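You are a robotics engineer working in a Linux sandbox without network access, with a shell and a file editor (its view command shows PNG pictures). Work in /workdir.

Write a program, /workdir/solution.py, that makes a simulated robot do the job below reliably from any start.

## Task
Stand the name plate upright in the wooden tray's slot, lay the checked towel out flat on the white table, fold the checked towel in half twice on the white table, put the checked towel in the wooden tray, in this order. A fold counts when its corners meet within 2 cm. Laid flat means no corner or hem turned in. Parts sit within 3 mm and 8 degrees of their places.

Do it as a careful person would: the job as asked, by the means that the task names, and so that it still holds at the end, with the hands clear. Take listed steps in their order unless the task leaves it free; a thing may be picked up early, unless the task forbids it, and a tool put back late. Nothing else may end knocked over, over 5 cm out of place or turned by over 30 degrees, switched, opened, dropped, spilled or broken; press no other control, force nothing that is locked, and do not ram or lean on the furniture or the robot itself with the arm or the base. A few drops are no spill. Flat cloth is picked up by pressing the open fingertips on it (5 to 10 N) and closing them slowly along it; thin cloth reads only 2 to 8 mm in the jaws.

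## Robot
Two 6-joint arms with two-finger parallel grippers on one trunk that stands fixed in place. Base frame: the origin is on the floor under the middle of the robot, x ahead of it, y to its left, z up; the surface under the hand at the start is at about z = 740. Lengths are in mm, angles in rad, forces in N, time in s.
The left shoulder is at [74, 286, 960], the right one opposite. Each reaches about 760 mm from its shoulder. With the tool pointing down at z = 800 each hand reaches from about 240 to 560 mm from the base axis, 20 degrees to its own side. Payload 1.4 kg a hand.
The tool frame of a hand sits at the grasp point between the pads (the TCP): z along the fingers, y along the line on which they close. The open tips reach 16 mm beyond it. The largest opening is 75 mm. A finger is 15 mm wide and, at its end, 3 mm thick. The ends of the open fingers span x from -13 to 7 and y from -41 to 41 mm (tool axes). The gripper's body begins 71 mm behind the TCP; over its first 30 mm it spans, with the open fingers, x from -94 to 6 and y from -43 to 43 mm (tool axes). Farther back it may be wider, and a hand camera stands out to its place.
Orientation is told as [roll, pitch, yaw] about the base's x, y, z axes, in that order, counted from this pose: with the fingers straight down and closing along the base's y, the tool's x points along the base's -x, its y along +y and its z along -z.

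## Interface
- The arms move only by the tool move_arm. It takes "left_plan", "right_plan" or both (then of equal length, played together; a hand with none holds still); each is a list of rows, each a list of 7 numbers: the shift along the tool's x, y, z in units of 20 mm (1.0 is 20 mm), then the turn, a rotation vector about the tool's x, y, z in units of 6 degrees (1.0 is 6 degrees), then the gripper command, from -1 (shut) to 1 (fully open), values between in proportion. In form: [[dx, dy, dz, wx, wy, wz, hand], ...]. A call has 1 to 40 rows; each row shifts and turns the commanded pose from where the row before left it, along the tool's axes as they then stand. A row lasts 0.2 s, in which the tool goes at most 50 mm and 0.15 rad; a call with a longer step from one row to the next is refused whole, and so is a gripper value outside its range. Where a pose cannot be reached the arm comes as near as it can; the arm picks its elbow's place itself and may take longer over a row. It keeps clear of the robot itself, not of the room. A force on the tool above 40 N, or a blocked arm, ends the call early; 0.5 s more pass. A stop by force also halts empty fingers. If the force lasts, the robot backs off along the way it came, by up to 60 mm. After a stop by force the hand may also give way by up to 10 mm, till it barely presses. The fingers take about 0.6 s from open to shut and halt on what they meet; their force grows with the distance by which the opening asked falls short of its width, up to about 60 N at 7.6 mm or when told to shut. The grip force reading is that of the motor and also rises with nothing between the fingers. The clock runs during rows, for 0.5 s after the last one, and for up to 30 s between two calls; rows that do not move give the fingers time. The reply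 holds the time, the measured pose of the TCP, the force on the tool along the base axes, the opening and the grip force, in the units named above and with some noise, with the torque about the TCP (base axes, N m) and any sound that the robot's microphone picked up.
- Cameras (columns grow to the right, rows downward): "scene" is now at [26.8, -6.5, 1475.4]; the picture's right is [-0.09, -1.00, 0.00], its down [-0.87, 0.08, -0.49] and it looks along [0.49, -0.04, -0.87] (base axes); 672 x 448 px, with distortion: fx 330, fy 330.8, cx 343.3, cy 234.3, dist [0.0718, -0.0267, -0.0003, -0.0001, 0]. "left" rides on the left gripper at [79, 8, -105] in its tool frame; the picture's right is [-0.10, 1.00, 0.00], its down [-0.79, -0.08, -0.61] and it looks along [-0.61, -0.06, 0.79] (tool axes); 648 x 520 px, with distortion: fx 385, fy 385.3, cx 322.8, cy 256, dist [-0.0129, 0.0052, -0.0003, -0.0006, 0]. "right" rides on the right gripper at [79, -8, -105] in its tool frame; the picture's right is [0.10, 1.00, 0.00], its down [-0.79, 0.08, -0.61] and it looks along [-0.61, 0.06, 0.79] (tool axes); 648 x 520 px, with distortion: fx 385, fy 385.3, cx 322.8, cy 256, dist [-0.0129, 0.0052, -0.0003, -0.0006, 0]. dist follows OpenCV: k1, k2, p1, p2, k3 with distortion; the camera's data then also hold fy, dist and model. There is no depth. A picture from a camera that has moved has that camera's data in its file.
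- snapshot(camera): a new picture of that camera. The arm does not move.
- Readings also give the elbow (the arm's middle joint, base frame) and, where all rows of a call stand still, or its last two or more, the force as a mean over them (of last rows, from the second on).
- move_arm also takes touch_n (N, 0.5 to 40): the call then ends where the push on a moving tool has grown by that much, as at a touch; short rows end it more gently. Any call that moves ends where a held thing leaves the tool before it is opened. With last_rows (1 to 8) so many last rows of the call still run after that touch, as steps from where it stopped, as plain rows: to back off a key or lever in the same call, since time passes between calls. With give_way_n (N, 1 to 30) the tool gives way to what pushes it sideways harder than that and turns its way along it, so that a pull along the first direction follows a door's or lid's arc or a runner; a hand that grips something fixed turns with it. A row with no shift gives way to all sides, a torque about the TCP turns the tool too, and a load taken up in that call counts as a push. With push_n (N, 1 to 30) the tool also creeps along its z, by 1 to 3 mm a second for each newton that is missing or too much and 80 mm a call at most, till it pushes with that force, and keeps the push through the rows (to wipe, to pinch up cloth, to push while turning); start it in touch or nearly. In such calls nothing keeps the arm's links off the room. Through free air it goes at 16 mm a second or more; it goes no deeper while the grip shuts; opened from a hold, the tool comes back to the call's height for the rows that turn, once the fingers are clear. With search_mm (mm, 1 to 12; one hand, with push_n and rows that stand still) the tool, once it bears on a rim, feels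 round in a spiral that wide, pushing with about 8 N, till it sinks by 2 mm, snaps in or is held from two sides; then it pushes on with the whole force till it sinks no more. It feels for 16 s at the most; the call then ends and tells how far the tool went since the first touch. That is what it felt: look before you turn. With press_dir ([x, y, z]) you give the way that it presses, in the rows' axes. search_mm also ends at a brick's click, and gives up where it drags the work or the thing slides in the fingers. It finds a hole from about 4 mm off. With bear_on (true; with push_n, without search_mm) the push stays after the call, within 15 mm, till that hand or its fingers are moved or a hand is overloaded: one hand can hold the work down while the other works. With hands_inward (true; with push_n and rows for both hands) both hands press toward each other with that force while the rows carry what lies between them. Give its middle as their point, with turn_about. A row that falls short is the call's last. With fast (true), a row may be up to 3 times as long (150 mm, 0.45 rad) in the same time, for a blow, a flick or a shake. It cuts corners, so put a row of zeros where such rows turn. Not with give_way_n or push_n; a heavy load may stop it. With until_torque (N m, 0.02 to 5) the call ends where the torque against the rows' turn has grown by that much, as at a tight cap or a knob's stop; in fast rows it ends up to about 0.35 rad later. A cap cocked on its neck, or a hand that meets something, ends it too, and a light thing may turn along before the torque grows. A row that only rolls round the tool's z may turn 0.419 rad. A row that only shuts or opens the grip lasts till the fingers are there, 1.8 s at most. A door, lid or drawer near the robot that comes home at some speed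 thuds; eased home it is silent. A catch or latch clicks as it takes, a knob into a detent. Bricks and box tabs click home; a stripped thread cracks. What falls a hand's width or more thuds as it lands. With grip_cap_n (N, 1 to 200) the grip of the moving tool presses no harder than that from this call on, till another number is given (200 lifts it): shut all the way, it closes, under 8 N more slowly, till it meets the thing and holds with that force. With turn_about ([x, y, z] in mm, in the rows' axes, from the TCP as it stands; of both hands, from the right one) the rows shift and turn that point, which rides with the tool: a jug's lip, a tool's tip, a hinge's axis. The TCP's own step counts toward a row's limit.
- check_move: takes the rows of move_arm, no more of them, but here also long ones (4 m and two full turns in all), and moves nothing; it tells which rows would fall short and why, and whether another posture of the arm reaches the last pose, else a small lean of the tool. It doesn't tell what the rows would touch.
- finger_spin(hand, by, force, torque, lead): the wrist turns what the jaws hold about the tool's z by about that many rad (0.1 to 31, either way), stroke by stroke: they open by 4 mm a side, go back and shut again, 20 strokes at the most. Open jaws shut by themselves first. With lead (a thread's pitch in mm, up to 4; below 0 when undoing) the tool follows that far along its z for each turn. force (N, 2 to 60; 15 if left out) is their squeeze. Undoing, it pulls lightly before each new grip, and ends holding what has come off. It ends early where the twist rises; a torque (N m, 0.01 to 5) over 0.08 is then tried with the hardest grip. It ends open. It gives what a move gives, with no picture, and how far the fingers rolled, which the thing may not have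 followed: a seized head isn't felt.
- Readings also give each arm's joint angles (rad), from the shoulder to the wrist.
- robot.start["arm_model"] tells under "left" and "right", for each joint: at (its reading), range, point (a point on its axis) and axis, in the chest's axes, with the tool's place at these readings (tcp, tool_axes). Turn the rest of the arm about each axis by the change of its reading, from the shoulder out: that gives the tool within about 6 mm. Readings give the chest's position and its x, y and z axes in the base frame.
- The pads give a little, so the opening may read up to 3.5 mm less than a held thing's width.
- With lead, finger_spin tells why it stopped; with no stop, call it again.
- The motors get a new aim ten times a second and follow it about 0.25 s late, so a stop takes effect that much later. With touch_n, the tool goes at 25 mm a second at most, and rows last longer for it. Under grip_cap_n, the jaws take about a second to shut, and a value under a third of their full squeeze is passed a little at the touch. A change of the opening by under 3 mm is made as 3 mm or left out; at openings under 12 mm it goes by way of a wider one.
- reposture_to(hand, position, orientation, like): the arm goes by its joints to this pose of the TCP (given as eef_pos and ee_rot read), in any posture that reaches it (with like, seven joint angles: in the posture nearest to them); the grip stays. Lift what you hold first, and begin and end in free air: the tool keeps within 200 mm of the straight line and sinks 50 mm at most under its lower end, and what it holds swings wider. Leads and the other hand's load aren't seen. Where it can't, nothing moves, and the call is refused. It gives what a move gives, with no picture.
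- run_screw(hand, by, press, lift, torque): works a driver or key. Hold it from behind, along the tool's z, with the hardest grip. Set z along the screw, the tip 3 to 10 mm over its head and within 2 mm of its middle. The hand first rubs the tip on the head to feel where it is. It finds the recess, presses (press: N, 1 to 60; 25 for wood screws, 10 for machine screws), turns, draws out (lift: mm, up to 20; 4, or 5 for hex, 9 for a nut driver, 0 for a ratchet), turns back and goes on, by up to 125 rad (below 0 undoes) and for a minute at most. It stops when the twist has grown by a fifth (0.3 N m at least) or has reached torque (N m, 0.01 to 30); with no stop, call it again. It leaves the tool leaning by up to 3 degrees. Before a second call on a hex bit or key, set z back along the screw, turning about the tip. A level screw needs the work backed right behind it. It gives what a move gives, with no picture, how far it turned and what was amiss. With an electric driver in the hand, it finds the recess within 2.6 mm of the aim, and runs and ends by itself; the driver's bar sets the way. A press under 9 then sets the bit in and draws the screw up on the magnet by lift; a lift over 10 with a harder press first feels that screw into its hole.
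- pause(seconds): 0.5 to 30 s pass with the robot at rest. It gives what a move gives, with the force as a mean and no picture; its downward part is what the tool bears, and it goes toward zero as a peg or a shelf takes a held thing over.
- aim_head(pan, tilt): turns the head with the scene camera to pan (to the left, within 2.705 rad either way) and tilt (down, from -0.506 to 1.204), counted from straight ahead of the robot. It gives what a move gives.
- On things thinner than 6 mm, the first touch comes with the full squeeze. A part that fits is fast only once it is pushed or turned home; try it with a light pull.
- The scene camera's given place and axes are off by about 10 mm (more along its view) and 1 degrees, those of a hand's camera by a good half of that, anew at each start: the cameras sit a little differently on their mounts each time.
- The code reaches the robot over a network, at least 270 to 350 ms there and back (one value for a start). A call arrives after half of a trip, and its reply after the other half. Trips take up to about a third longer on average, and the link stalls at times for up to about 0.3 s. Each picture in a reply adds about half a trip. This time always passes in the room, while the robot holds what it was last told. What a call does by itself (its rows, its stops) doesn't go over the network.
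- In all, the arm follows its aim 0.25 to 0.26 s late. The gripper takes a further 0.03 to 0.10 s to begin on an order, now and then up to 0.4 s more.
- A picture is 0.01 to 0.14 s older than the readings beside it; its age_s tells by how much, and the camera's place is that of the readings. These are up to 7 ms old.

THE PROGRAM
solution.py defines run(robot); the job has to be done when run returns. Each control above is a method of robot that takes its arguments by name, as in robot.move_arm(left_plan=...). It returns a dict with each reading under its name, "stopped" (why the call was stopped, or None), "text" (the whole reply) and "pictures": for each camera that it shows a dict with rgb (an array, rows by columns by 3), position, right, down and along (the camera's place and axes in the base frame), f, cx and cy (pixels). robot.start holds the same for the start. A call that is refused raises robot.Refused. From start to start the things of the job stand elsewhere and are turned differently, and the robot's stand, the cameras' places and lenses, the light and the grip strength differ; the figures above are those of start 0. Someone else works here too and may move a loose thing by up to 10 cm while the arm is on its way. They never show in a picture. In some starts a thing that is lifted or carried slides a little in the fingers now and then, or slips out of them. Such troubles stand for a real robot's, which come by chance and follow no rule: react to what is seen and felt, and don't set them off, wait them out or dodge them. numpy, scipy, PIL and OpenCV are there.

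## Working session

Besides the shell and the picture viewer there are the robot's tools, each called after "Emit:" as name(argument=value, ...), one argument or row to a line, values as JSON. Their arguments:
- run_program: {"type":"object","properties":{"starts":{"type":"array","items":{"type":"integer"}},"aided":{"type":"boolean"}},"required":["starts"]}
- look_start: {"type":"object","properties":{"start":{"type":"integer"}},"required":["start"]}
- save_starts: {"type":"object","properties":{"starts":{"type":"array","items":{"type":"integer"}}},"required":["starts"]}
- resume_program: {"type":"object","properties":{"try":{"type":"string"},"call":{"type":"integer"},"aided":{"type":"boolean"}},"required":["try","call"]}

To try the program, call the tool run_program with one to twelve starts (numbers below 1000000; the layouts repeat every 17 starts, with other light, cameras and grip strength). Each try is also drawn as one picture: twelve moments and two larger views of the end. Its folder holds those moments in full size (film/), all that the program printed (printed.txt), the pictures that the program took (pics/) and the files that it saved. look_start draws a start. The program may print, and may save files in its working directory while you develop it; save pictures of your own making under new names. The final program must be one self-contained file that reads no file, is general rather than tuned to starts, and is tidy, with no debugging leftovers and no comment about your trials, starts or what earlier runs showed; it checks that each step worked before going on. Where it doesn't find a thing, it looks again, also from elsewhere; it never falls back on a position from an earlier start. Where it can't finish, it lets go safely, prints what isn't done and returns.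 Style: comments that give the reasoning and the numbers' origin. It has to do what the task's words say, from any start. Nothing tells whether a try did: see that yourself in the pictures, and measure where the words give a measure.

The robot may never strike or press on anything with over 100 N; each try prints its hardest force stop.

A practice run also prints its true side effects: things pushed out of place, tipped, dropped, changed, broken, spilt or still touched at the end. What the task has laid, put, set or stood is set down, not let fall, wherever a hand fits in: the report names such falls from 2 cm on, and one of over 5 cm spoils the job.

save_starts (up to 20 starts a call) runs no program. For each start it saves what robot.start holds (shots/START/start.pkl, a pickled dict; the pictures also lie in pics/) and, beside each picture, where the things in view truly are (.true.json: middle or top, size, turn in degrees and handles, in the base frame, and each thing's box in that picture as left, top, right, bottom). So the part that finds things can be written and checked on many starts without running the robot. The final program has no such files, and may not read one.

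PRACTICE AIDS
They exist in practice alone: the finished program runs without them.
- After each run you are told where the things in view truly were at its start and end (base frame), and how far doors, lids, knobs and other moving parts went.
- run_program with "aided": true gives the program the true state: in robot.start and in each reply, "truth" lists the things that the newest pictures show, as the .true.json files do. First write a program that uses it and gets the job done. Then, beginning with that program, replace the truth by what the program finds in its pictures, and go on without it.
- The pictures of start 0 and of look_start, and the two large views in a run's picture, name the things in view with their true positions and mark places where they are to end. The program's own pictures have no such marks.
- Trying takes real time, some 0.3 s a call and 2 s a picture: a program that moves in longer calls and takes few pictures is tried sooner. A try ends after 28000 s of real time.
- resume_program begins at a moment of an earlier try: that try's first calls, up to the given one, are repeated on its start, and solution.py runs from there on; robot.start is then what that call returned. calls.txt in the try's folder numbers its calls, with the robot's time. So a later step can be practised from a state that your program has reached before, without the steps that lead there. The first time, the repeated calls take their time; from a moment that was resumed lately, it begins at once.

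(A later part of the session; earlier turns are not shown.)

```bash
cd /workdir; cat src/k_cloth.py; cat src/n_main.py; cat src/dev.py; cat exp_all.py
```

```text
# ---------------------------------------------------------------- handling cloth

PINCH_MM = 44.0          # narrower jaws raise too low a pleat to hold
HEM_GRIP = vec(14, 32)   # from the side and from the held hem: the sides then hang straight
LOW_Z = TABLE_Z + 15     # fingertips at the end of a lay-down
STRIP_Z = TABLE_Z + 45   # down to here the strip of cloth beyond the fingers hangs free
WIDE_SPAN = 260.0        # two grippers that face each other need this much

# Where to pinch, the heading along which the jaws are to close, and the heading toward the towel's middle.
Spot = namedtuple("Spot", "point closing inward")


class Lost(Exception):
    """The towel isn't in the hand, or not where it was seen: look again."""


class OutOfReach(Lost):
    """No pose of the hand gets to that spot."""


def both(angle):
    """A direction for the left hand and its mirror image for the right one."""
    return {hand: SIDE[hand] * np.radians(angle) for hand in HANDS}


def yaw_of(R):
    return heading(R[:, 1]) - np.pi / 2


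def shifted(spot, shift):
    return spot._replace(point=spot.point + shift)


def by_hand(spots):
    return dict(zip(HANDS, sorted(spots, key=lambda spot: -spot.point[1])))


def line_spots(sheet, v, inset):
    """The two grips on the line that lies v mm from the hem 0-1; their jaws close across it, toward a larger v."""
    frames = sheet.frames(vec((inset, v), (TOWEL[0] - inset, v)))
    return by_hand(Spot(frame[:2], frame[2] + np.pi / 2, frame[2] + turn) for frame, turn in zip(frames, (0, np.pi)))


def glide(start, end, high, low):
    """The way of a lay-down. It sinks at 45 degrees and then levels out, so that the hand outruns the cloth it pays out."""
    return [np.r_[start + s * (end - start), low + (high - low) * (1 - s) ** 1.4] for s in np.linspace(0, 1, 8)]


class ClothHands:
    """Pinches, stretches and lays down. The towel is stiff and keeps its creases. So the jaws close along
    its threads (a slanting crease turns a corner in), each hand turns with the cloth it holds, and cloth is
    always laid down trailing, which draws it flat."""

    def __init__(self, station):
        self.station, self.body = station, station.body
        self.holds = {}       # for each hand that holds cloth: the heading toward the towel's middle, counted from its yaw
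        for arm in self.body.arm.values():
            arm.floor = self.floor

    def floor(self, points):
        """The height of the table, the tray, the name plate or the robot's stand, with some room round them."""
        stand = (points[..., 0] < 170) & (np.abs(points[..., 1]) < 420)
        points = into(self.station.tray, points)
        tray, plate = (np.abs(points) < TRAY_HALF + 25).all(-1), (np.abs(points - (BOX_X, 0)) < (55, 75)).all(-1)
        return np.select([stand, plate, tray], [895, RIM_Z + 35, RIM_Z], TABLE_Z)

    def look(self):
        return self.station.look_at_table(self.holds)

    def look_from(self, hand):
        return Top(self.body.look(hand), self.station.table, self.station.tray)

    def room(self, half=TOWEL[0] / 2 + 40, wish=0.0):
        """The table's near and far x, and the y nearest to wish that has that much free table on both sides."""
        (near, right), (far, left) = self.station.table
        rim = out_of(self.station.tray, TRAY_HALF * SQUARE)[:, 1]
        right, left = (right, rim.min()) if self.station.near == "left" else (rim.max(), left)
        spare = min(half, (left - right) / 2)
        return near, far, float(np.clip(wish, right + spare, left - spare))

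    def nearer_hand(self, point):
        return "left" if point[1] > 0 else "right"

    def azimuth(self, hand, point):
        return heading(point - self.body.arm[hand].base[:2])

    def pinch_pose(self, hand, spot, slew=20):
        """Of the two yaws that close the jaws that way, the one whose camera looks at the cloth, if the arm allows."""
        low, high = self.station.table
        wish = heading(along(spot.inward) + 0.3 * along(self.azimuth(hand, spot.point) - SIDE[hand] * 0.5))
        yaw = wish + wrap(spot.closing + np.pi / 2 - wish, np.pi)
        if ((spot.point > low + 20) & (spot.point < high - 60)).all():
            for turn, off in ((0, 10), (np.pi, 10), (0, slew), (np.pi, slew)):
                pose = self.body.arm[hand].reach(at_height(spot.point, TABLE_Z), yaw + turn, 0.0, True, off)
                if pose is not None:
                    return pose
        raise OutOfReach("%s %s" % (hand, spot.point))

    def within_reach(self, spots):
        try:
            return all([self.pinch_pose(hand, spot) for hand, spot in spots.items()])
        except OutOfReach:
            return False

    def hover(self, poses, height, grip):
        self.body.move({h: (p + height * UP, R) for h, (p, R) in poses.items()}, by_joints=True, grip=grip)
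        self.body.settle(poses)

    def peer(self, spots, height):
        """Each hand's own view of its spot from that height; backing off keeps the spot between the fingers."""
        poses = {}
        for hand, spot in spots.items():
            p, R = self.pinch_pose(hand, spot, 60)
            p, arm = p + height * UP, self.body.arm[hand]
            back = p - 0.6 * (height - 30) * along(yaw_of(R))
            poses[hand] = (back, R) if arm.fits(back, R, 0.05) else (p, R) if arm.fits(p, R, 0.03) else (
                arm.reach(at_height(spot.point, TABLE_Z + height), yaw_of(R)))
            if poses[hand] is None:
                raise OutOfReach
        self.hover(poses, 0, 1.0)
        return {hand: self.look_from(hand) for hand in spots}

    def match(self, spots, top):
        """The scene camera is off by up to 20 mm, half the pattern's period. So each hand looks for the
        towel's outline from high up, and then for the checks round its spot. Returns the shifts and the close views."""
        shifts = dict.fromkeys(spots, vec(0, 0))
        for height, radius, reach in ((150, 240, 36), (30, 70, 14)):
            views = self.peer({h: shifted(spot, shifts[h]) for h, spot in spots.items()}, height)
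            for hand, close in views.items():
                shifts[hand], likeness = top.offset(close, spots[hand].point, shifts[hand], radius, reach)
                if likeness < 0.76:
                    raise Lost
        return shifts, views

    def take(self, spots, top):
        shifts = self.match(spots, top)[0]
        self.pinch({hand: shifted(spot, shifts[hand]) for hand, spot in spots.items()})

    def pressed(self, hand, p, R, less=0.0):
        """The aim that presses the fingertips down at that pose. The arm is the softer the farther it reaches. Fingertips
        that lie beyond the wrist would skid outward as it gives way, by about a fifth of that overhang."""
        arm = self.body.arm[hand]
        out = (p - arm.base) * (1, 1, 0)
        joints = arm.joints(p, R)
        if joints is None:
            raise OutOfReach
        overhang = (p + TIP * R[:, 2] - arm.points(joints)[2]) @ unit(out)
        return p - (PRESS - less + 0.06 * max(norm(out) - 420, -60)) * UP - 0.2 * max(overhang, 0) * unit(out), R

    def level(self, hands):
        """Half a degree of roll puts all the load on one fingertip, which then only drags the cloth. The
        torque (0.15 N m or more) tells which one, so each hand rolls till it turns round."""
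        body, sides = self.body, dict.fromkeys(hands, 0)
        for _ in range(5):
            goals = {}
            for hand, before in list(sides.items()):
                p, R = body.aim(hand)
                axis = unit(np.cross(UP, R[:, 1]))
                torque = axis @ body.now[hand + "_moment"]
                print("   level", hand[0], "%.2f" % torque)
                sides[hand] = side = np.sign(torque) * (abs(torque) > 0.08)
                if side:
                    axes = rot(np.radians(0.45 if side == -before else 0.9) * side * axis) @ R
                    goals[hand] = p + TIP * (R - axes)[:, 2], axes
                if side in (0, -before):
                    del sides[hand]
            if goals:
                body.move(goals, rest=int(bool(sides)))
            if not sides:
                return

    def press(self, poses, tolerance):
        """Presses the open fingertips down at these poses. The joints' friction sets them off by some mm; if that is
        too much, they try once more. Across the line on which they close, half as much again is allowed."""
        body, misses = self.body, dict.fromkeys(poses, np.zeros(3))
        for _ in range(2):
            aims = {h: (p - misses[h], R) for h, (p, R) in poses.items()}
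            body.move({h: [(p + 12 * UP, R), (p + 3 * UP, R), self.pressed(h, p, R)] for h, (p, R) in aims.items()}, step=10, rest=1)
            misses = {h: np.clip(body.tip(h) - p - TIP * R[:, 2], -10, 10) * (1, 1, 0) for h, (p, R) in poses.items()}
            print("   miss", *misses.values())
            if all(max(abs(miss @ poses[h][1][:, 1]), norm(miss) / 1.5) < tolerance for h, miss in misses.items()):
                break
        self.level(poses)

    def pinch(self, spots, tolerance=8):
        """Presses the open fingertips on the cloth and closes them along it."""
        body = self.body
        poses = {hand: self.pinch_pose(hand, spot, 30) for hand, spot in spots.items()}
        self.hover(poses, np.clip(min(body.tip(hand)[2] for hand in spots) - TABLE_Z - 8, 22, 55), opening(PINCH_MM))
        self.press(poses, tolerance)
        if body.jaws(poses, -1.0, rows=5):
            body.jaws(poses, -1.0, rows=2)          # a pleat that gives way can end the call early
        body.move({h: (p + 16 * UP, R) for h, (p, R) in poses.items()}, step=14)
        for hand, (p, R) in poses.items():
            dev_pinch(body, hand, poses[hand])
            if body.width(hand) > 0.5:
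                self.holds[hand] = spots[hand].inward - yaw_of(R)
        if any(hand not in self.holds for hand in spots):
            raise Lost

    def inward(self, hand):
        return yaw_of(self.body.aim(hand)[1]) + self.holds[hand]

    def carry(self, ways, step=30):
        """ways: for each hand a list of places for its fingertips, each with the heading that its cloth is to have there."""
        goals = {}
        for hand, way in ways.items():
            goals[hand] = [self.body.arm[hand].hold(tip, inward - self.holds[hand], *swing) for tip, inward, *swing in way]
            if any(pose is None for pose in goals[hand]):
                raise Lost("no hold %s %s" % (hand, way))
        stopped = self.body.move(goals, step=step, by_joints=True)
        if stopped: print("STOP", stopped[:70], {h: self.body.tip(h).round() for h in ways})
        if stopped or any(self.body.width(hand) < 0.3 for hand in ways):
            raise Lost

    def carry_pair(self, way, span, inward, swing=0.0):
        """The fingers swing away from the robot by that angle along the way."""
        self.carry({h: [(middle + vec(0, SIDE[h] * span / 2, 0), inward[h], share * swing)
                        for middle, share in zip(way, np.linspace(0, 1, len(way)))] for h in HANDS}, 25)

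    def stretch(self, middle, most, inward):
        """Lifts the towel, turns it square to the robot and moves the hands apart till it holds them back; returns that span."""
        body, ways = self.body, {}
        left, right = (body.tip(hand) for hand in HANDS)
        span, turn = min(max(norm(left - right) - 15, WIDE_SPAN), most - 8), heading(left - right) - np.pi / 2
        for hand in HANDS:
            ways[hand] = [(s * middle + (1 - s) * (left + right) / 2 + SIDE[hand] * span / 2 * along(np.pi / 2 + share * turn),
                           self.inward(hand) if share == 1 else inward[hand] + share * turn) for s, share in ((0.25, 1), (0.65, 0.5), (1, 0))]
        self.carry(ways)
        while True:
            lag = sum(SIDE[h] * (body.aim(h)[0] - body.pose(h)[0])[1] for h in HANDS)
            if lag > 12 or span >= most:
                print("  span %.0f lag %.0f" % (span, lag))
                return span - np.clip(lag - 6, 0, 20)
            span = min(span + 22, most)
            self.carry_pair([middle], span, inward)

    def release(self, slides):
        """The fingertips open while they press on the table: that spreads the pleat again. Sliding
        meanwhile, they spread it to that side only."""
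        body, lands, strokes, ups = self.body, {}, {}, {}
        for hand, slide in slides.items():
            p, R = body.aim(hand)
            p, R = body.arm[hand].reach(at_height(p + TIP * R[:, 2] + slide, TABLE_Z), yaw_of(R), 0.0, True, 40) or (p + slide, R)
            del self.holds[hand]
            down = self.pressed(hand, p, R, 6)[0]
            lands[hand], ups[hand] = [(p - slide + 8 * UP, R), (down - slide, R)], (p + 60 * UP, R)
            strokes[hand] = [(down - max(1 - s, 0) * slide, R, opening(min(s + 0.2, 1) * (PINCH_MM + 8)))
                             for s in np.linspace(0, 1.2, 7)]
        body.move(lands, step=9)
        body.play(strokes)
        body.move(ups, step=15)

    def let_go(self, hands):
        self.release(dict.fromkeys(hands, np.zeros(3)))

    def put_down(self):
        """Lowers whatever the hands still hold to the table and lets go; empty hands rise clear of it."""
        body = self.body
        self.holds = {hand: hold for hand, hold in self.holds.items() if body.width(hand) > 0.3}
        tips = {hand: body.tip(hand) for hand in self.holds}
        if any(tip[2] > STRIP_Z + 15 for tip in tips.values()):
            near, _, y = self.room()
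            shift = vec(max(near + 140, 400), y, 0) - np.mean(list(tips.values()), 0)
            for hand, tip in tips.items():
                tips[hand] = [body.arm[hand].hold(at_height(tip + shift, z), yaw_of(body.aim(hand)[1]))
                              for z in (max(tip[2], 1000), STRIP_Z)]
            body.move({hand: way for hand, way in tips.items() if all(way)}, step=25, by_joints=True)
        if self.holds:
            self.let_go(list(self.holds))
        low = {hand: body.pose(hand) for hand in HANDS if body.tip(hand)[2] < STRIP_Z}
        if low:
            self.hover(low, 50, 1.0)

    def lay_doubled(self, hanging, span, way, end, aside=0.0):
        """Both hands lift the towel by the line they hold and lay it down, going away from the robot (way = 1) or toward it,
        with that line at x = end. The part that leads ends underneath. The hems first brush along the table, which sweeps them back."""
        y, run = self.room(wish=aside)[2], vec(way, 0)
        span = self.stretch(vec(450, y, TABLE_Z + hanging + 25), span, both(-90))
        start = vec(end, y) - (hanging + 20) * run
        brush = at_height(np.clip(start - 120 * run, (240, -np.inf), (self.room()[1] - 60, np.inf)), TABLE_Z + hanging - 10)
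        if way > 0:
            self.carry_pair([brush + 25 * UP, brush] + glide(start, vec(end, y), TABLE_Z + hanging - 45, TABLE_Z + 60), span, both(-90))
            return self.topple(vec(1, 0, 0))
        self.carry_pair([brush + 25 * UP, brush], span, both(-90))
        self.carry_pair(glide(start, vec(end, y), TABLE_Z + hanging - 45, TABLE_Z + 6), span, both(-90), np.radians(50))
        self.slip_off(vec(-1, 0, 0))

    def slip_off(self, out, hands=HANDS):
        """Lets go with the fingers lying along the cloth: the upper one lifts, and the lower one draws out from under it."""
        body = self.body
        poses = {hand: body.aim(hand) for hand in hands}
        print("   slip", [(body.tip(h), np.degrees(np.arccos(-R[2, 2])).round()) for h, (p, R) in poses.items()])
        body.play({h: [(p + width / 2 * R[:, 1] * np.sign(R[2, 1]) + back * out + 0.2 * back * UP, R, opening(width + 3))
                       for width, back in ((6, 0), (12, 0), (12, 0), (12, 8), (12, 16), (12, 24), (12, 34), (12, 46))] for h, (p, R) in poses.items()})
        self.holds = {h: hold for h, hold in self.holds.items() if h not in hands}
        body.move({h: (body.aim(h)[0] + 80 * UP, R) for h, (_, R) in poses.items()}, step=20)

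    def topple(self, out):
        """Lets go just above the table and tips the pleat outward. Pressed down upright, its foot would take a second crease."""
        body = self.body
        poses = {hand: body.aim(hand) for hand in self.holds}
        print("   topple", [(body.tip(h), np.degrees(np.arccos(-R[2, 2])).round()) for h, (p, R) in poses.items()])
        body.play({h: [(p + (width / 2 + push) * out, R, opening(width + 3))
                       for width, push in ((8, 0), (16, 0), (24, 4), (32, 10), (32, 16), (32, 22))] for h, (p, R) in poses.items()})
        self.holds.clear()
        body.move({h: (body.aim(h)[0] + 60 * UP, R) for h, (_, R) in poses.items()}, step=20)


# ---------------------------------------------------------------- the job

STEPS = ("stand the name plate in the tray's slot", "lay the towel out flat", "fold it once", "fold it again", "put it in the tray")


def run(robot):
    station, folding = Station(robot), None
    try:
        station.survey()
        PlateWork(station).run()
        folding = Folding(station)
        station.feel_table()
        folding.run()
        print("Done: the name plate stands in the slot, and the towel lies in the tray, folded twice.")
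    except Exception as trouble:        # whatever it was, the hands must not be left holding or pressing
        done = 0 if folding is None else 1 + folding.folds + (folding.folds > 0)
        print(f"Not done: {', '.join(STEPS[done:])} ({trouble!r}).")
        try:
            if folding is not None:
                folding.put_down()
            station.park()
        except (Lost, robot.Refused):
            station.body.jaws(HANDS, 1.0)


# ---- development aids
import time as _time, pickle as _pickle
np.set_printoptions(precision=1, suppress=True, linewidth=220)
rad = np.radians
import builtins as _b
say = _b.print
if __name__ == '<run_path>':
    def print(*a, **k):
        with open('log.txt', 'a') as f: _b.print(*a, **k, file=f)


class Spy:
    def __init__(self, robot, verbose=True):
        self._r = robot; self.start = robot.start; self.Refused = robot.Refused; self.n = 0; self.truth = robot.start.get('truth'); self.v = verbose
        self.log = []
        self.last = robot.start

    def __getattr__(self, name):
        f = getattr(self._r, name)
        def call(**k):
            t0 = _time.time()
            r = f(**k); self.n += 1
            if r.get('truth'): self.truth = r['truth']
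            if 'left_eef_pos' in r: self.last = r
            if name != 'snapshot' and r.get('stopped') and 'touch_n' not in k and not self.v: print('#%d STOPPED %s' % (self.n, r['stopped'][:100]), [np.round(r[h + '_wrist_force']) for h in HANDS])
            if V.get('trace') and name == 'move_arm' and self.thing('checked towel'):
                print('#%d' % self.n, ' '.join('%d,%d,%d' % (c[0], c[1], c[2] - 741) for c in self.thing('checked towel')['own_corners']), '|', ' '.join('%d,%d,%d w%.1f' % (*r[h + '_eef_pos'], r[h + '_grip_width']) for h in HANDS))
            if name == 'snapshot':
                rec = dict(pic=r['pictures'][k['camera']], truth=r.get('truth'), cam=k['camera'], state={a: b for a, b in self.last.items() if a not in ('pictures', 'text', 'truth', 'arm_model')})
                rec['pic'] = dict(rec['pic']); rec['png'] = cv2.imencode('.png', rec['pic'].pop('rgb')[:, :, ::-1])[1].tobytes()
                _pickle.dump(rec, open('s%03d_%s.pkl' % (self.n, k['camera']), 'wb'))
                if self.v: print('#%d snap %s' % (self.n, k['camera']))
            elif name == 'move_arm' and self.v:
                s = ''
                for h in HANDS:
                    if h + '_plan' in k:
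                        s += ' %s n%d p%s r%s F%s w%.1f g%.0f' % (h[0], len(k[h + '_plan']), np.array(r[h + '_eef_pos']), np.degrees(r[h + '_ee_rot']), np.array(r[h + '_wrist_force']), r[h + '_grip_width'], r[h + '_grip_force'])
                extra = [l for l in r['text'].split('\n') if not l.startswith(('stopped', 'time', 'left_', 'right_', 'left joints', 'right joints', 'chest', 'head'))]
                print('#%d t%.1f%s %s %s real %.1f' % (self.n, r['time'], s, (r['stopped'] or '')[:90], extra or '', _time.time() - t0))
            return r
        return call

    def thing(self, name):
        for t in self.truth or []:
            if t['name'] == name: return t


def dev_pinch(body, h, pose):
    t = body.robot.thing('checked towel'); p = pose[0] + TIP * pose[1][:, 2]
    d = np.linalg.norm(np.array(t['own_corners'])[:, :2] - p[:2], axis=1) if t else np.zeros(1)
    print('#%d %s %d,%d y%d w%.1f c%d d%.0f' % (body.robot.n, h[0], p[0], p[1], np.degrees(wrap(heading(pose[1][:, 1]) - np.pi / 2)), body.width(h), d.argmin(), d.min()))


def dev_state(body, sheets):
    t = body.robot.thing('checked towel'); s = sheets[0] if sheets else None
    print('#%d t%.0f open %s' % (body.robot.n, body.now['time'], t and '%s(%s)' % (t['lies_open'], ','.join('%d' % (c[2] - 741) for c in t['own_corners']))), [len(x.members) for x in sheets[:3]],
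          s and '%s faults %d slack %.0f' % (' '.join('%.2f' % c.flaw for c in s.corners), s.faults().sum(), s.slack()))
    if body.now['time'] > LIMIT: raise Trouble('time')


def dev_fold(body, frame, seen, sheet):
    t = body.robot.thing('checked towel'); c = np.array(t['own_corners']) if t else np.zeros((4, 3))
    print('#%d t%.0f FOLD' % (body.robot.n, body.now['time']), frame[:2].round(), np.degrees(frame[2]).round(), seen.round(), sheet, 'true',
          ' '.join('%d,%d,%d' % (*into(frame, q), q[2] - 741) for q in c), 'z', t and [int(q[2] - 741) for q in t['corners']], t and int(t['top_z'] - 741), 'gaps', [int(norm(c[a] - c[b])) for a, b in ((0, 1), (2, 3), (0, 3), (1, 2), (0, 2), (1, 3))])


LIMIT = 1e9


def resumed(robot, cal):
    r = Spy(robot, False); s = Station.__new__(Station); b = s.body = Body.__new__(Body); s.robot = b.robot = r
    b.now = r.pause(seconds=0.5); A = np.array
    b.arm = {h: Arm(ARM_MODEL[h], A(b.now["chest position"], float)) for h in HANDS}
    for h in HANDS: b.arm[h].error = A(cal['error'][h])
    b.grip = {h: 1.0 if b.width(h) > 60 else opening(b.width(h)) if b.width(h) > 8 else -1.0 for h in HANDS}
    b.told = {h: b.reading(h) for h in HANDS}
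    b.mount = {c: A(m) for c, m in cal['mount'].items()}; b.seat = {h: (A(p), A(R)) for h, (p, R) in cal['seat'].items()}
    s.tray, s.table, s.near = A(cal['tray']), tuple(A(cal['table'])), 'right'
    save_cal(s)
    return r, s


def save_cal(s):
    _pickle.dump((s.tray, s.body.mount, {h: s.body.arm[h].error for h in HANDS}, s.table), open('cal.pkl', 'wb'))


def blame(e):
    import traceback
    print(type(e).__name__, ' '.join('%s:%d' % (x.name, x.lineno) for x in traceback.extract_tb(e.__traceback__)[1:]), e)


ARM_MODEL = {'left': {'at': [0.77405, 0.30491, 0.0, 1.56032, 1.27357, 1.57446, 0.77004], 'range': [[-2.58309, 3.01942], [-1.53589, 2.05949], [0.0, 0.0], [0.03491, 3.05433], [-1.53589, 1.53589], [0.03491, 3.10669], [-2.05949, 2.05949]], 'point': [[60.0, 300.0, -40.9], [74.3, 286.0, 0.0], [74.3, 286.0, 0.0], [131.0, 230.6, 251.8], [311.1, 54.5, 238.1], [339.5, 26.8, 164.2], [311.4, 54.4, 128.8]], 'axis': [[0.0, 0.0, -1.0], [0.6991, 0.715, 0.0], [0.0, 0.0, 0.0], [0.6991, 0.715, 0.0], [0.6991, 0.715, 0.0], [0.715, -0.6991, 0.0028], [-0.0046, -0.0007, 1.0]], 'slides': [False, False, False, False, False, False, False], 'tcp': [268.0, 54.7, -2.4], 'tool_axes': [[-1.0, 0.004, -0.0046], [0.004, 1.0, 0.0007], [0.0046, 0.0007, -1.0]]}, 'right': {'at': [0.46565, 0.14364, 0.0, 1.60727, 1.38876, 1.56661, 0.46408], 'range': [[-2.58309, 3.01942], [-1.53589, 2.05949], [0.0, 0.0], [0.03491, 3.05433], [-1.53589, 1.53589], [0.03491, 3.10669], [-2.05949, 2.05949]], 'point': [[60.0, -300.0, -40.9], [77.9, -291.0, 0.0], [77.9, -291.0, 0.0], [111.6, -274.0, 261.3], [336.6, -161.0, 276.4], [372.0, -143.2, 202.5], [336.7, -160.8, 167.1]], 'axis': [[0.0, 0.0, 1.0], [-0.4491, 0.8935, 0.0], [0.0, 0.0, 0.0], [-0.4491, 0.8935, 0.0], [-0.4491, 0.8935, 0.0], [-0.8935, -0.4491, -0.0021],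 [0.0, 0.0046, -1.0]], 'slides': [False, False, False, False, False, False, False], 'tcp': [292.7, -160.2, 36.1], 'tool_axes': [[-1.0, -0.0016, 0.0], [-0.0016, 1.0, 0.0046], [0.0, 0.0046, -1.0]]}}


V = {}


def dev_look(body, frame):
    body.look('scene'); dev_fold(body, frame, vec(0, 0), None)


def dev_see(body, camera, frame, tag):
    if V.get('see'):
        body.look(camera); dev_fold(body, frame, np.r_[into(frame, body.tip('right')), body.width('left') * 10, body.width('right') * 10], tag)


_run = run
def run(robot):
    r=Spy(robot,False); feel=Station.feel_table
    def feel_and_save(s):
        print('#%d t%.0f PLATE'%(r.n,s.body.now['time'])); feel(s); save_cal(s)
    Station.feel_table=feel_and_save
    _run(r)
    L=open('log.txt').read().split('\n')
    say(r.last['time'], [l[:150] for l in L if 'one:' in l], [l[l.find('gaps'):] for l in L if 'FOLD' in l][-1:])
LIMIT=600
V=dict(restarts=0,see=1)
```

```bash
cd /workdir; cat src/a_core.py; cat tmp/ks.py
```

```text
from collections import namedtuple

import numpy as np
import cv2
from scipy import ndimage, optimize
from scipy.spatial.transform import Rotation

HANDS = ("left", "right")
SIDE = {"left": 1.0, "right": -1.0}
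OTHER = {"left": "right", "right": "left"}
UP = np.array([0.0, 0.0, 1.0])
TABLE_Z = 740.0                       # given height of the work surface
TIP = 16.0                            # the fingertips reach this far beyond the TCP
OPEN_MM = 75.0
DOWN = np.diag([-1.0, 1.0, -1.0])     # tool axes at roll = pitch = yaw = 0
HAND_HULL = np.array([(x, y, z) for y in (-50, 50) for x, z in ((-94, -71), (6, -71), (50, -90), (100, -100))])  # body, camera


class Trouble(Exception):
    """A step cannot be done."""


# ---------------------------------------------------------------- geometry

def vec(*v):
    return np.array(v, float)


def norm(v):
    return float(np.linalg.norm(v))


def unit(v):
    return np.asarray(v, float) / max(norm(v), 1e-9)


def at_height(p, z):
    return vec(p[0], p[1], z)


def heading(v):
    return float(np.arctan2(v[1], v[0]))


def along(angle):
    return vec(np.cos(angle), np.sin(angle), 0.0)


def wrap(angle, period=2 * np.pi):
    return (angle + period / 2) % period - period / 2


def rot(v):
    return Rotation.from_rotvec(v).as_matrix()


def rotvec(R):
    return Rotation.from_matrix(R).as_rotvec()


def tool_down(yaw, lean=0.0, roll=0.0):
    """Fingers down with the hand camera looking toward yaw; lean swings the fingertips
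    that way (about the closing line), roll swings them to the left of it."""
    cy, sy, cl, sl, cr, sr = np.cos(yaw), np.sin(yaw), np.cos(lean), np.sin(lean), np.cos(roll), np.sin(roll)
    return (np.array([[cy, -sy, 0], [sy, cy, 0], [0, 0, 1]]) @ np.array([[cl, 0, -sl], [0, 1, 0], [sl, 0, cl]])
            @ np.array([[1, 0, 0], [0, cr, -sr], [0, sr, cr]]) @ DOWN)


# ---------------------------------------------------------------- arm kinematics

class Arm:
    """Closed-form kinematics; the lengths and limits are taken from the robot's arm_model.
    Joints here: azimuth, shoulder, elbow, wrist pitch, wrist side tilt, roll."""

    def __init__(self, model, chest):
        point, axis = np.array(model["point"]) + chest, np.array(model["axis"])
        at, limits = np.array(model["at"]), np.array(model["range"])
        self.base = at_height(point[0], point[1][2])
        self.offset = norm(point[1] - self.base)
        self.upper, self.fore = norm(point[3] - point[1]), norm(point[4] - point[3])
        self.crank = at[1] + at[3] - np.arccos((point[4] - point[3])[2] / self.fore)
        wrist = point[6] + axis[6] * ((point[5] - point[6]) @ axis[6])
        self.link = norm(wrist - point[4])
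        self.tcp = np.array(model["tool_axes"]) @ (np.array(model["tcp"]) + chest - wrist)
        self.limits = np.array([[-2.5, 2.5], limits[1], limits[3], limits[4],
                                limits[5] - np.pi / 2, limits[6]])
        self.error = np.zeros(6)
        self.floor = lambda points: TABLE_Z          # how high the things under these points are

    def points(self, q):
        """Shoulder, elbow, wrist pitch joint and wrist centre."""
        out = along(q[0])
        pts = [self.base + self.offset * out]
        for length, a in ((self.upper, q[1]), (self.fore, q[1] + q[2] - self.crank),
                          (self.link, q[1] + q[2] + q[3])):
            pts.append(pts[-1] + length * (out * np.sin(a) + UP * np.cos(a)))
        return pts

    def pose(self, q):
        R = self.axes(q[0], q[1] + q[2] + q[3], q[4], q[5])
        return self.points(q)[3] + R @ self.tcp, R

    @staticmethod
    def axes(azimuth, pitch, side, roll):
        return rot(UP * azimuth) @ Rotation.from_euler("YXZ", [pitch, side, roll]).as_matrix()

    def angles(self, p, R):
        """The inverse of axes."""
        azimuth = heading(p - R @ self.tcp - self.base)
        c, s = np.cos(azimuth), np.sin(azimuth)
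        M = np.array([[c, s, 0], [-s, c, 0], [0, 0, 1]]) @ R
        return vec(azimuth, np.arctan2(M[0, 2], M[2, 2]) % (2 * np.pi),
                   -np.arcsin(np.clip(M[1, 2], -1, 1)), np.arctan2(M[1, 0], M[1, 1]))

    def true(self, p, R, sign=1.0):
        """Where the hand is when it reads (p, R): each joint's reading is off by a steady angle."""
        q = self.joints(p, R)
        return (p, R) if q is None else self.pose(q + sign * self.error)

    def read(self, p, R):
        return self.true(p, R, -1.0)

    def joints(self, p, R):
        """The elbow-up solution, or None beyond the arm's length."""
        w = p - R @ self.tcp - self.base
        azimuth, pitch, side, roll = self.angles(p, R)
        r = np.hypot(w[0], w[1]) - self.offset - self.link * np.sin(pitch)
        z = w[2] - self.link * np.cos(pitch)
        bend = (r * r + z * z - self.upper ** 2 - self.fore ** 2) / (2 * self.upper * self.fore)
        if abs(bend) >= 1:
            return None
        bend = np.arccos(bend)
        shoulder = np.arctan2(r, z) - np.arctan2(self.fore * np.sin(bend), self.upper + self.fore * np.cos(bend))
        elbow = bend + self.crank
        return vec(azimuth, shoulder, elbow, pitch - shoulder - elbow, side, roll)

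    def margin(self, p, R):
        """Rad left to the nearest joint limit; a nearly straight elbow counts as one."""
        q = self.joints(p, R)
        if q is None:
            return -1.0
        q = q - self.error
        return float(min((q - self.limits[:, 0]).min(), (self.limits[:, 1] - q).min(),
                         q[2] - self.crank - 0.3))

    def fits(self, p, R, margin=0.1):
        hull = p + HAND_HULL @ R.T
        return (hull[:, 2] - self.floor(hull)).min() > 12 and self.margin(p, R) > margin

    def reach(self, tip, yaw, lean=0.0, on_table=False, slew=90):
        """The pose with the fingertips at tip that is nearest to the wished lean and yaw, slew degrees off at the
        most. On the table both tips must be level, and beyond 38 degrees of lean the camera would touch."""
        leans = np.arange(-22, 39, 4) if on_table else np.arange(-10, 91, 8)
        rolls = [0] if on_table else np.arange(-60, 61, 10)
        grid = np.radians([(t, l, r) for t in np.arange(-slew, slew + 1, 5 if on_table else 10) for l in leans for r in rolls])
        grid = np.vstack([[0, lean, 0], grid])
        cost = (9 if on_table else 1) * grid[:, 0] ** 2 + (grid[:, 1] - lean) ** 2 + 1.5 * grid[:, 2] ** 2
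        for turn, tilt, roll in grid[np.argsort(cost, kind="stable")]:
            R = tool_down(yaw + turn, tilt, roll)
            p = tip - TIP * R[:, 2]
            if self.fits(p, R) and (not on_table or self.margin(p + 60 * UP, R) > 0.05):
                return p, R
        return None

    def hold(self, tip, yaw, swing=0.0):
        """The same for a hand that carries cloth. It swings its fingers away from the robot, as wished or to
        gain reach, if possible about the base's y, which doesn't twist a hem held between both hands."""
        outward = heading(tip - self.base)
        grid = np.array([(tilt, share * outward, turn) for tilt in np.radians(np.arange(-35, 100, 5))
                         for share in (0, 0.35, 0.7, 1) for turn in np.radians(np.arange(-180, 180, 15))])
        cost = 0.3 * (grid[:, 0] - swing) ** 2 + 2 * (grid[:, 1] * np.sin(grid[:, 0])) ** 2 + grid[:, 2] ** 2
        for tilt, way, turn in grid[np.argsort(cost, kind="stable")]:
            R = rot(tilt * along(way - np.pi / 2)) @ tool_down(yaw + turn)
            p = tip - TIP * R[:, 2]
            if self.fits(p, R, 0.12):
                return p, R
        return None


# ---------------------------------------------------------------- cameras

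class View:
    """A picture with the pinhole model of its camera (R: right, down, along as columns)."""

    def __init__(self, picture, camera="scene"):
        self.camera, self.tool, self.opening = camera, None, OPEN_MM
        self.rgb = np.ascontiguousarray(picture["rgb"][:, :, :3]).astype(np.uint8)
        self.K = np.array([[picture["f"], 0, picture["cx"]],
                           [0, picture.get("fy", picture["f"]), picture["cy"]], [0, 0, 1.0]])
        self.dist = np.array(picture.get("dist", np.zeros(5)), float)
        axes = np.array([picture["right"], picture["down"], picture["along"]], float).T
        self.R = Rotation.from_matrix(axes).as_matrix()
        self.p = np.array(picture["position"], float)
        self.given = self.p, self.R

    def hues(self, blur=0.8):
        """log(R/G) and log(G/B): shadows hardly change these."""
        f = cv2.GaussianBlur(self.rgb.astype(np.float32), (0, 0), blur) + 4
        return np.log(f[..., 0] / f[..., 1]), np.log(f[..., 1] / f[..., 2])

    def hidden(self):
        """The pixels that a hand camera's own fingers and gripper cover, with a margin."""
        mask = np.zeros(self.rgb.shape[:2], np.uint8)
        if self.tool is not None:
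            p, R = self.tool
            for side in (-1, 1):
                finger = [(x, side * (self.opening / 2 + y), z) for x, y, z in
                          ((7, 0, 16), (7, 3, 16), (-13, 0, 16), (7, 27, -50), (-50, 0, -60), (7, 0, -75), (7, 20, -75))]
                cv2.fillConvexPoly(mask, cv2.convexHull(self.project(p + finger @ R.T).astype(np.int32)), 1)
            mask[int(self.project(p + R @ vec(6, 0, -64))[1]):] = 1
        return cv2.dilate(mask, np.ones((13, 13), np.uint8)) > 0

    def inside(self, pixels, margin=0):
        rows, columns = self.rgb.shape[:2]
        return ((pixels >= margin) & (pixels <= vec(columns - 1, rows - 1) - margin)).all(-1)

    def project(self, points):
        points = np.asarray(points, float)
        c = (points - self.p) @ self.R
        depth = np.maximum(c[..., 2], 1e-3)
        x, y = c[..., 0] / depth, c[..., 1] / depth
        r2 = np.minimum(x * x + y * y, 2.2)       # the lens polynomial holds only within the picture
        k1, k2, p1, p2, k3 = self.dist[:5]
        gain = 1 + r2 * (k1 + r2 * (k2 + r2 * k3))
        u = x * gain + 2 * p1 * x * y + p2 * (r2 + 2 * x * x)
        v = y * gain + p1 * (r2 + 2 * y * y) + 2 * p2 * x * y
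        return np.stack([self.K[0, 0] * u + self.K[0, 2], self.K[1, 1] * v + self.K[1, 2]], -1)

    def rays(self, pixels):
        pixels = np.asarray(pixels, float)
        flat = cv2.undistortPoints(pixels.reshape(-1, 1, 2), self.K, self.dist).reshape(-1, 2)
        d = np.c_[flat, np.ones(len(flat))] @ self.R.T
        return (d / np.linalg.norm(d, axis=1, keepdims=True)).reshape(pixels.shape[:-1] + (3,))

    def on_level(self, pixels, z):
        d = self.rays(pixels)
        return self.p + d * ((z - self.p[2]) / np.minimum(d[..., 2], -1e-3))[..., None]


# ---------------------------------------------------------------- motion

ROW_MM, ROW_RAD = 20.0, np.radians(6.0)      # the units of a move_arm row


class Body:
    """Moves the arms to poses in the base frame. Rows are relative, so the commanded pose
    (aim) is kept here; it differs from the measured one when a hand presses on something."""

    def __init__(self, robot):
        self.robot, self.now = robot, robot.start
        chest = np.array(self.now["chest position"], float)
        self.arm = {h: Arm(robot.start["arm_model"][h], chest) for h in HANDS}
        self.grip = {h: 1.0 for h in HANDS}
        self.told = {h: self.reading(h) for h in HANDS}
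        self.mount = {camera: np.zeros(6) for camera in ("scene",) + HANDS}    # shift and turn, camera axes
        self.seat = {}                                                         # hand cameras, tool axes
        for hand in HANDS:
            view, (p, R) = View(robot.start["pictures"][hand]), self.reading(hand)
            self.seat[hand] = R.T @ (view.p - p), R.T @ view.R

    def reading(self, hand):
        R = Rotation.from_euler("xyz", self.now[hand + "_ee_rot"]).as_matrix() @ DOWN
        return np.array(self.now[hand + "_eef_pos"], float), R

    def pose(self, hand):
        return self.arm[hand].true(*self.reading(hand))

    def aim(self, hand):
        return self.arm[hand].true(*self.told[hand])

    def tip(self, hand):
        p, R = self.pose(hand)
        return p + TIP * R[:, 2]

    def width(self, hand):
        return float(self.now[hand + "_grip_width"])

    def look(self, camera):
        view = View(self.robot.snapshot(camera=camera)["pictures"][camera], camera)
        if camera in HANDS:
            view.opening = self.width(camera)
        return self.correct(view)

    def correct(self, view):
        """Puts the view's camera where it truly is; a hand's view also gets the tool's pose."""
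        p, R = view.given
        if view.camera in HANDS:
            shift, turn = self.seat[view.camera]
            view.tool = self.arm[view.camera].true(p - R @ turn.T @ shift, R @ turn.T)
            p, R = view.tool[0] + view.tool[1] @ shift, view.tool[1] @ turn
        mount = self.mount[view.camera]
        view.p, view.R = p + R @ mount[:3], R @ rot(mount[3:])
        return view

    def play(self, paths, **options):
        """paths: for each hand a list of (position, axes, grip), one for each row."""
        count = max(len(path) for path in paths.values())
        paths = {h: [(*self.arm[h].read(p, R), grip) for p, R, grip in path] for h, path in paths.items()}
        plans, last = {h: [] for h in paths}, dict(self.told)
        for k in range(count):
            ends = {h: path[min(k, len(path) - 1)] for h, path in paths.items()}
            parts = max(max(norm(p - last[h][0]) / 49, norm(rotvec(last[h][1].T @ R)) / 0.148)
                        for h, (p, R, _) in ends.items())       # a row goes 50 mm and 0.15 rad at the most
            parts /= 3 if options.get("fast") else 1
            for hand, (*end, grip) in ends.items():
                for p, R in self.route(hand, last[hand], end, int(parts) + 1, False):
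                    p0, R0 = last[hand]
                    row = np.r_[R0.T @ (p - p0) / ROW_MM, rotvec(R0.T @ R) / ROW_RAD, np.clip(grip, -1, 1)]
                    plans[hand].append([float(x) for x in row])
                    last[hand] = p, R
        for first in range(0, max(map(len, plans.values())), 40):
            part = {hand + "_plan": rows[first:first + 40] for hand, rows in plans.items()}
            self.now = self.robot.move_arm(**part, **options)
            for hand in plans:
                self.grip[hand] = part[hand + "_plan"][-1][6]
            if self.now["stopped"]:
                break
        stopped = self.now["stopped"]
        for hand, path in paths.items():
            p, R = self.reading(hand)
            astray = norm(p - path[-1][0]) > 35 or norm(rotvec(R.T @ path[-1][1])) > 0.12
            self.told[hand] = (p, R) if self.now["stopped"] or astray else path[-1][:2]
            stopped = stopped or (astray and "fell short")
        return stopped

    def settle(self, hands):
        """For hands in free air. A row that falls a little short ends its call unnoticed, and all later
        rows are off by as much; friction alone leaves 7 mm and 1.2 degrees. An absolute move sets that right."""
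        for hand in hands:
            (p, R), (aim, axes) = self.reading(hand), self.told[hand]
            if norm(p - aim) > 9 or norm(rotvec(R.T @ axes)) > 0.025:
                print("  settle", hand[0], "%.0f %.1f" % (norm(p - aim), np.degrees(norm(rotvec(R.T @ axes)))))
                try:
                    self.now = self.robot.reposture_to(
                        hand=hand, position=aim.tolist(), like=list(self.now[hand + "_joint angles"]),
                        orientation=Rotation.from_matrix(axes @ DOWN).as_euler("xyz").tolist())
                except self.robot.Refused:
                    self.told[hand] = p, R

    def route(self, hand, start, goal, count, by_joints):
        """count poses from start to goal, on a straight line or evenly in the joints."""
        arm = self.arm[hand]
        steps = np.arange(1, count + 1) / count
        if by_joints:
            q0, q1 = arm.joints(*start), arm.joints(*goal)
            if q0 is not None and q1 is not None:
                return [arm.pose(q0 + s * (q1 - q0)) for s in steps]
        turn = rotvec(start[1].T @ goal[1])
        return [(start[0] + s * (goal[0] - start[0]), start[1] @ rot(s * turn)) for s in steps]

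    def move(self, goals, step=40.0, by_joints=False, grip=None, rest=0, **options):
        """goals: for each hand a pose or a list of poses, passed together, at step mm a row."""
        goals = {h: g if isinstance(g, list) else [g] for h, g in goals.items()}
        last = {h: self.aim(h) for h in goals}
        paths = {h: [] for h in goals}
        for k in range(max(len(g) for g in goals.values())):
            ends = {h: g[min(k, len(g) - 1)] for h, g in goals.items()}
            count = 1
            while True:
                legs = {h: self.route(h, last[h], ends[h], count, by_joints) for h in goals}
                over = max(max(norm(b[0] - a[0]) / step, norm(rotvec(a[1].T @ b[1])) / 0.14)
                           for h, leg in legs.items() for a, b in zip([last[h]] + leg, leg))
                if over <= 1.0:
                    break
                count = max(count + 1, int(count * over))
            for h, leg in legs.items():
                paths[h] += [(p, R, self.grip[h] if grip is None else grip) for p, R in leg]
            last = ends
        return self.play({h: path + path[-1:] * rest for h, path in paths.items()}, **options)

    def approach(self, hand, goal, back, distances):
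        """Nears goal by way of these distances along back. Friction leaves the hand a few mm off its aim,
        by a lag that changes little while no joint turns back; each step makes up for most of the lag read."""
        self.move({hand: (goal[0] + distances[0] * back, goal[1])}, step=6, rest=1)
        for before, distance in zip(distances, distances[1:]):
            (p, R), (aim, axes) = self.pose(hand), self.aim(hand)
            lag = goal[0] + before * back - p
            self.move({hand: (aim + 0.75 * lag + (distance - before) * back, goal[1] @ R.T @ axes)}, step=6, rest=1)

    def jaws(self, hands, grip, rows=4, rest=2, **options):
        """Brings the fingers to grip over that many rows while the arms stand still."""
        paths = {}
        for hand in hands:
            values = list(np.linspace(self.grip[hand], grip, rows + 1)[1:]) + [grip] * rest
            paths[hand] = [(*self.aim(hand), g) for g in values]
        return self.play(paths, **options)


def opening(mm):
    """The gripper command for that opening."""
    return 2.0 * mm / OPEN_MM - 1.0
import sys; sys.path.insert(0,'tools')
from off import *
b=body(0)
def Hpose(tip,l,w,phi,delta,skew,cam):
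    # l: from the held end toward the far end; w: inward; cam=+1: camera on the inward (l) side
    s=np.radians(skew); z=w*np.sin(s)+l*np.cos(s); x=cam*(l*np.sin(s)-w*np.cos(s)); R=np.c_[x,np.cross(z,x),z]
    R=rot(np.radians(phi)*np.cross(UP,l))@rot(np.radians(delta)*np.cross(UP,z))@R
    return tip-TIP*R[:,2],R
def show(h,pose):
    q=b.arm[h].joints(*pose)
    return '  ----------------  ' if q is None else '%5.2f(p%3d s%3d r%4d)'%(b.arm[h].margin(*pose),*np.degrees(q[3:]))
print('Y+: H right pointing +x')
for hand,yp,ya,yl in (('right',0,0,200),('right',-60,-60,140),('left',0,0,200)):
  for cam in (1,-1):
   for skew in (60,75,90,105,120):
    l,w=vec(0,1,0),vec(1,0,0); x=370
    print(hand,yp,cam,skew,*[show(hand,Hpose(vec(x,y,z),l,w,phi,d,skew,cam)) for y,z,phi,d in ((yp,745,0,35),(yp,800,40,25),(ya,950,90,0),(yl-50,880,135,-25),(yl,750,180,-35))])
print('X')
for hand in ('right',):
  for cam in (1,-1):
   for skew in (60,75,90,105,120):
    l,w=vec(1,0,0),vec(0,1,0); y=-55
    print(hand,cam,skew,*[show(hand,Hpose(vec(x,y,z),l,w,phi,d,skew,cam)) for x,z,phi,d in ((320,745,0,35),(320,800,40,25),(340,950,90,0),(490,880,135,-25),(540,750,180,-35))])
```

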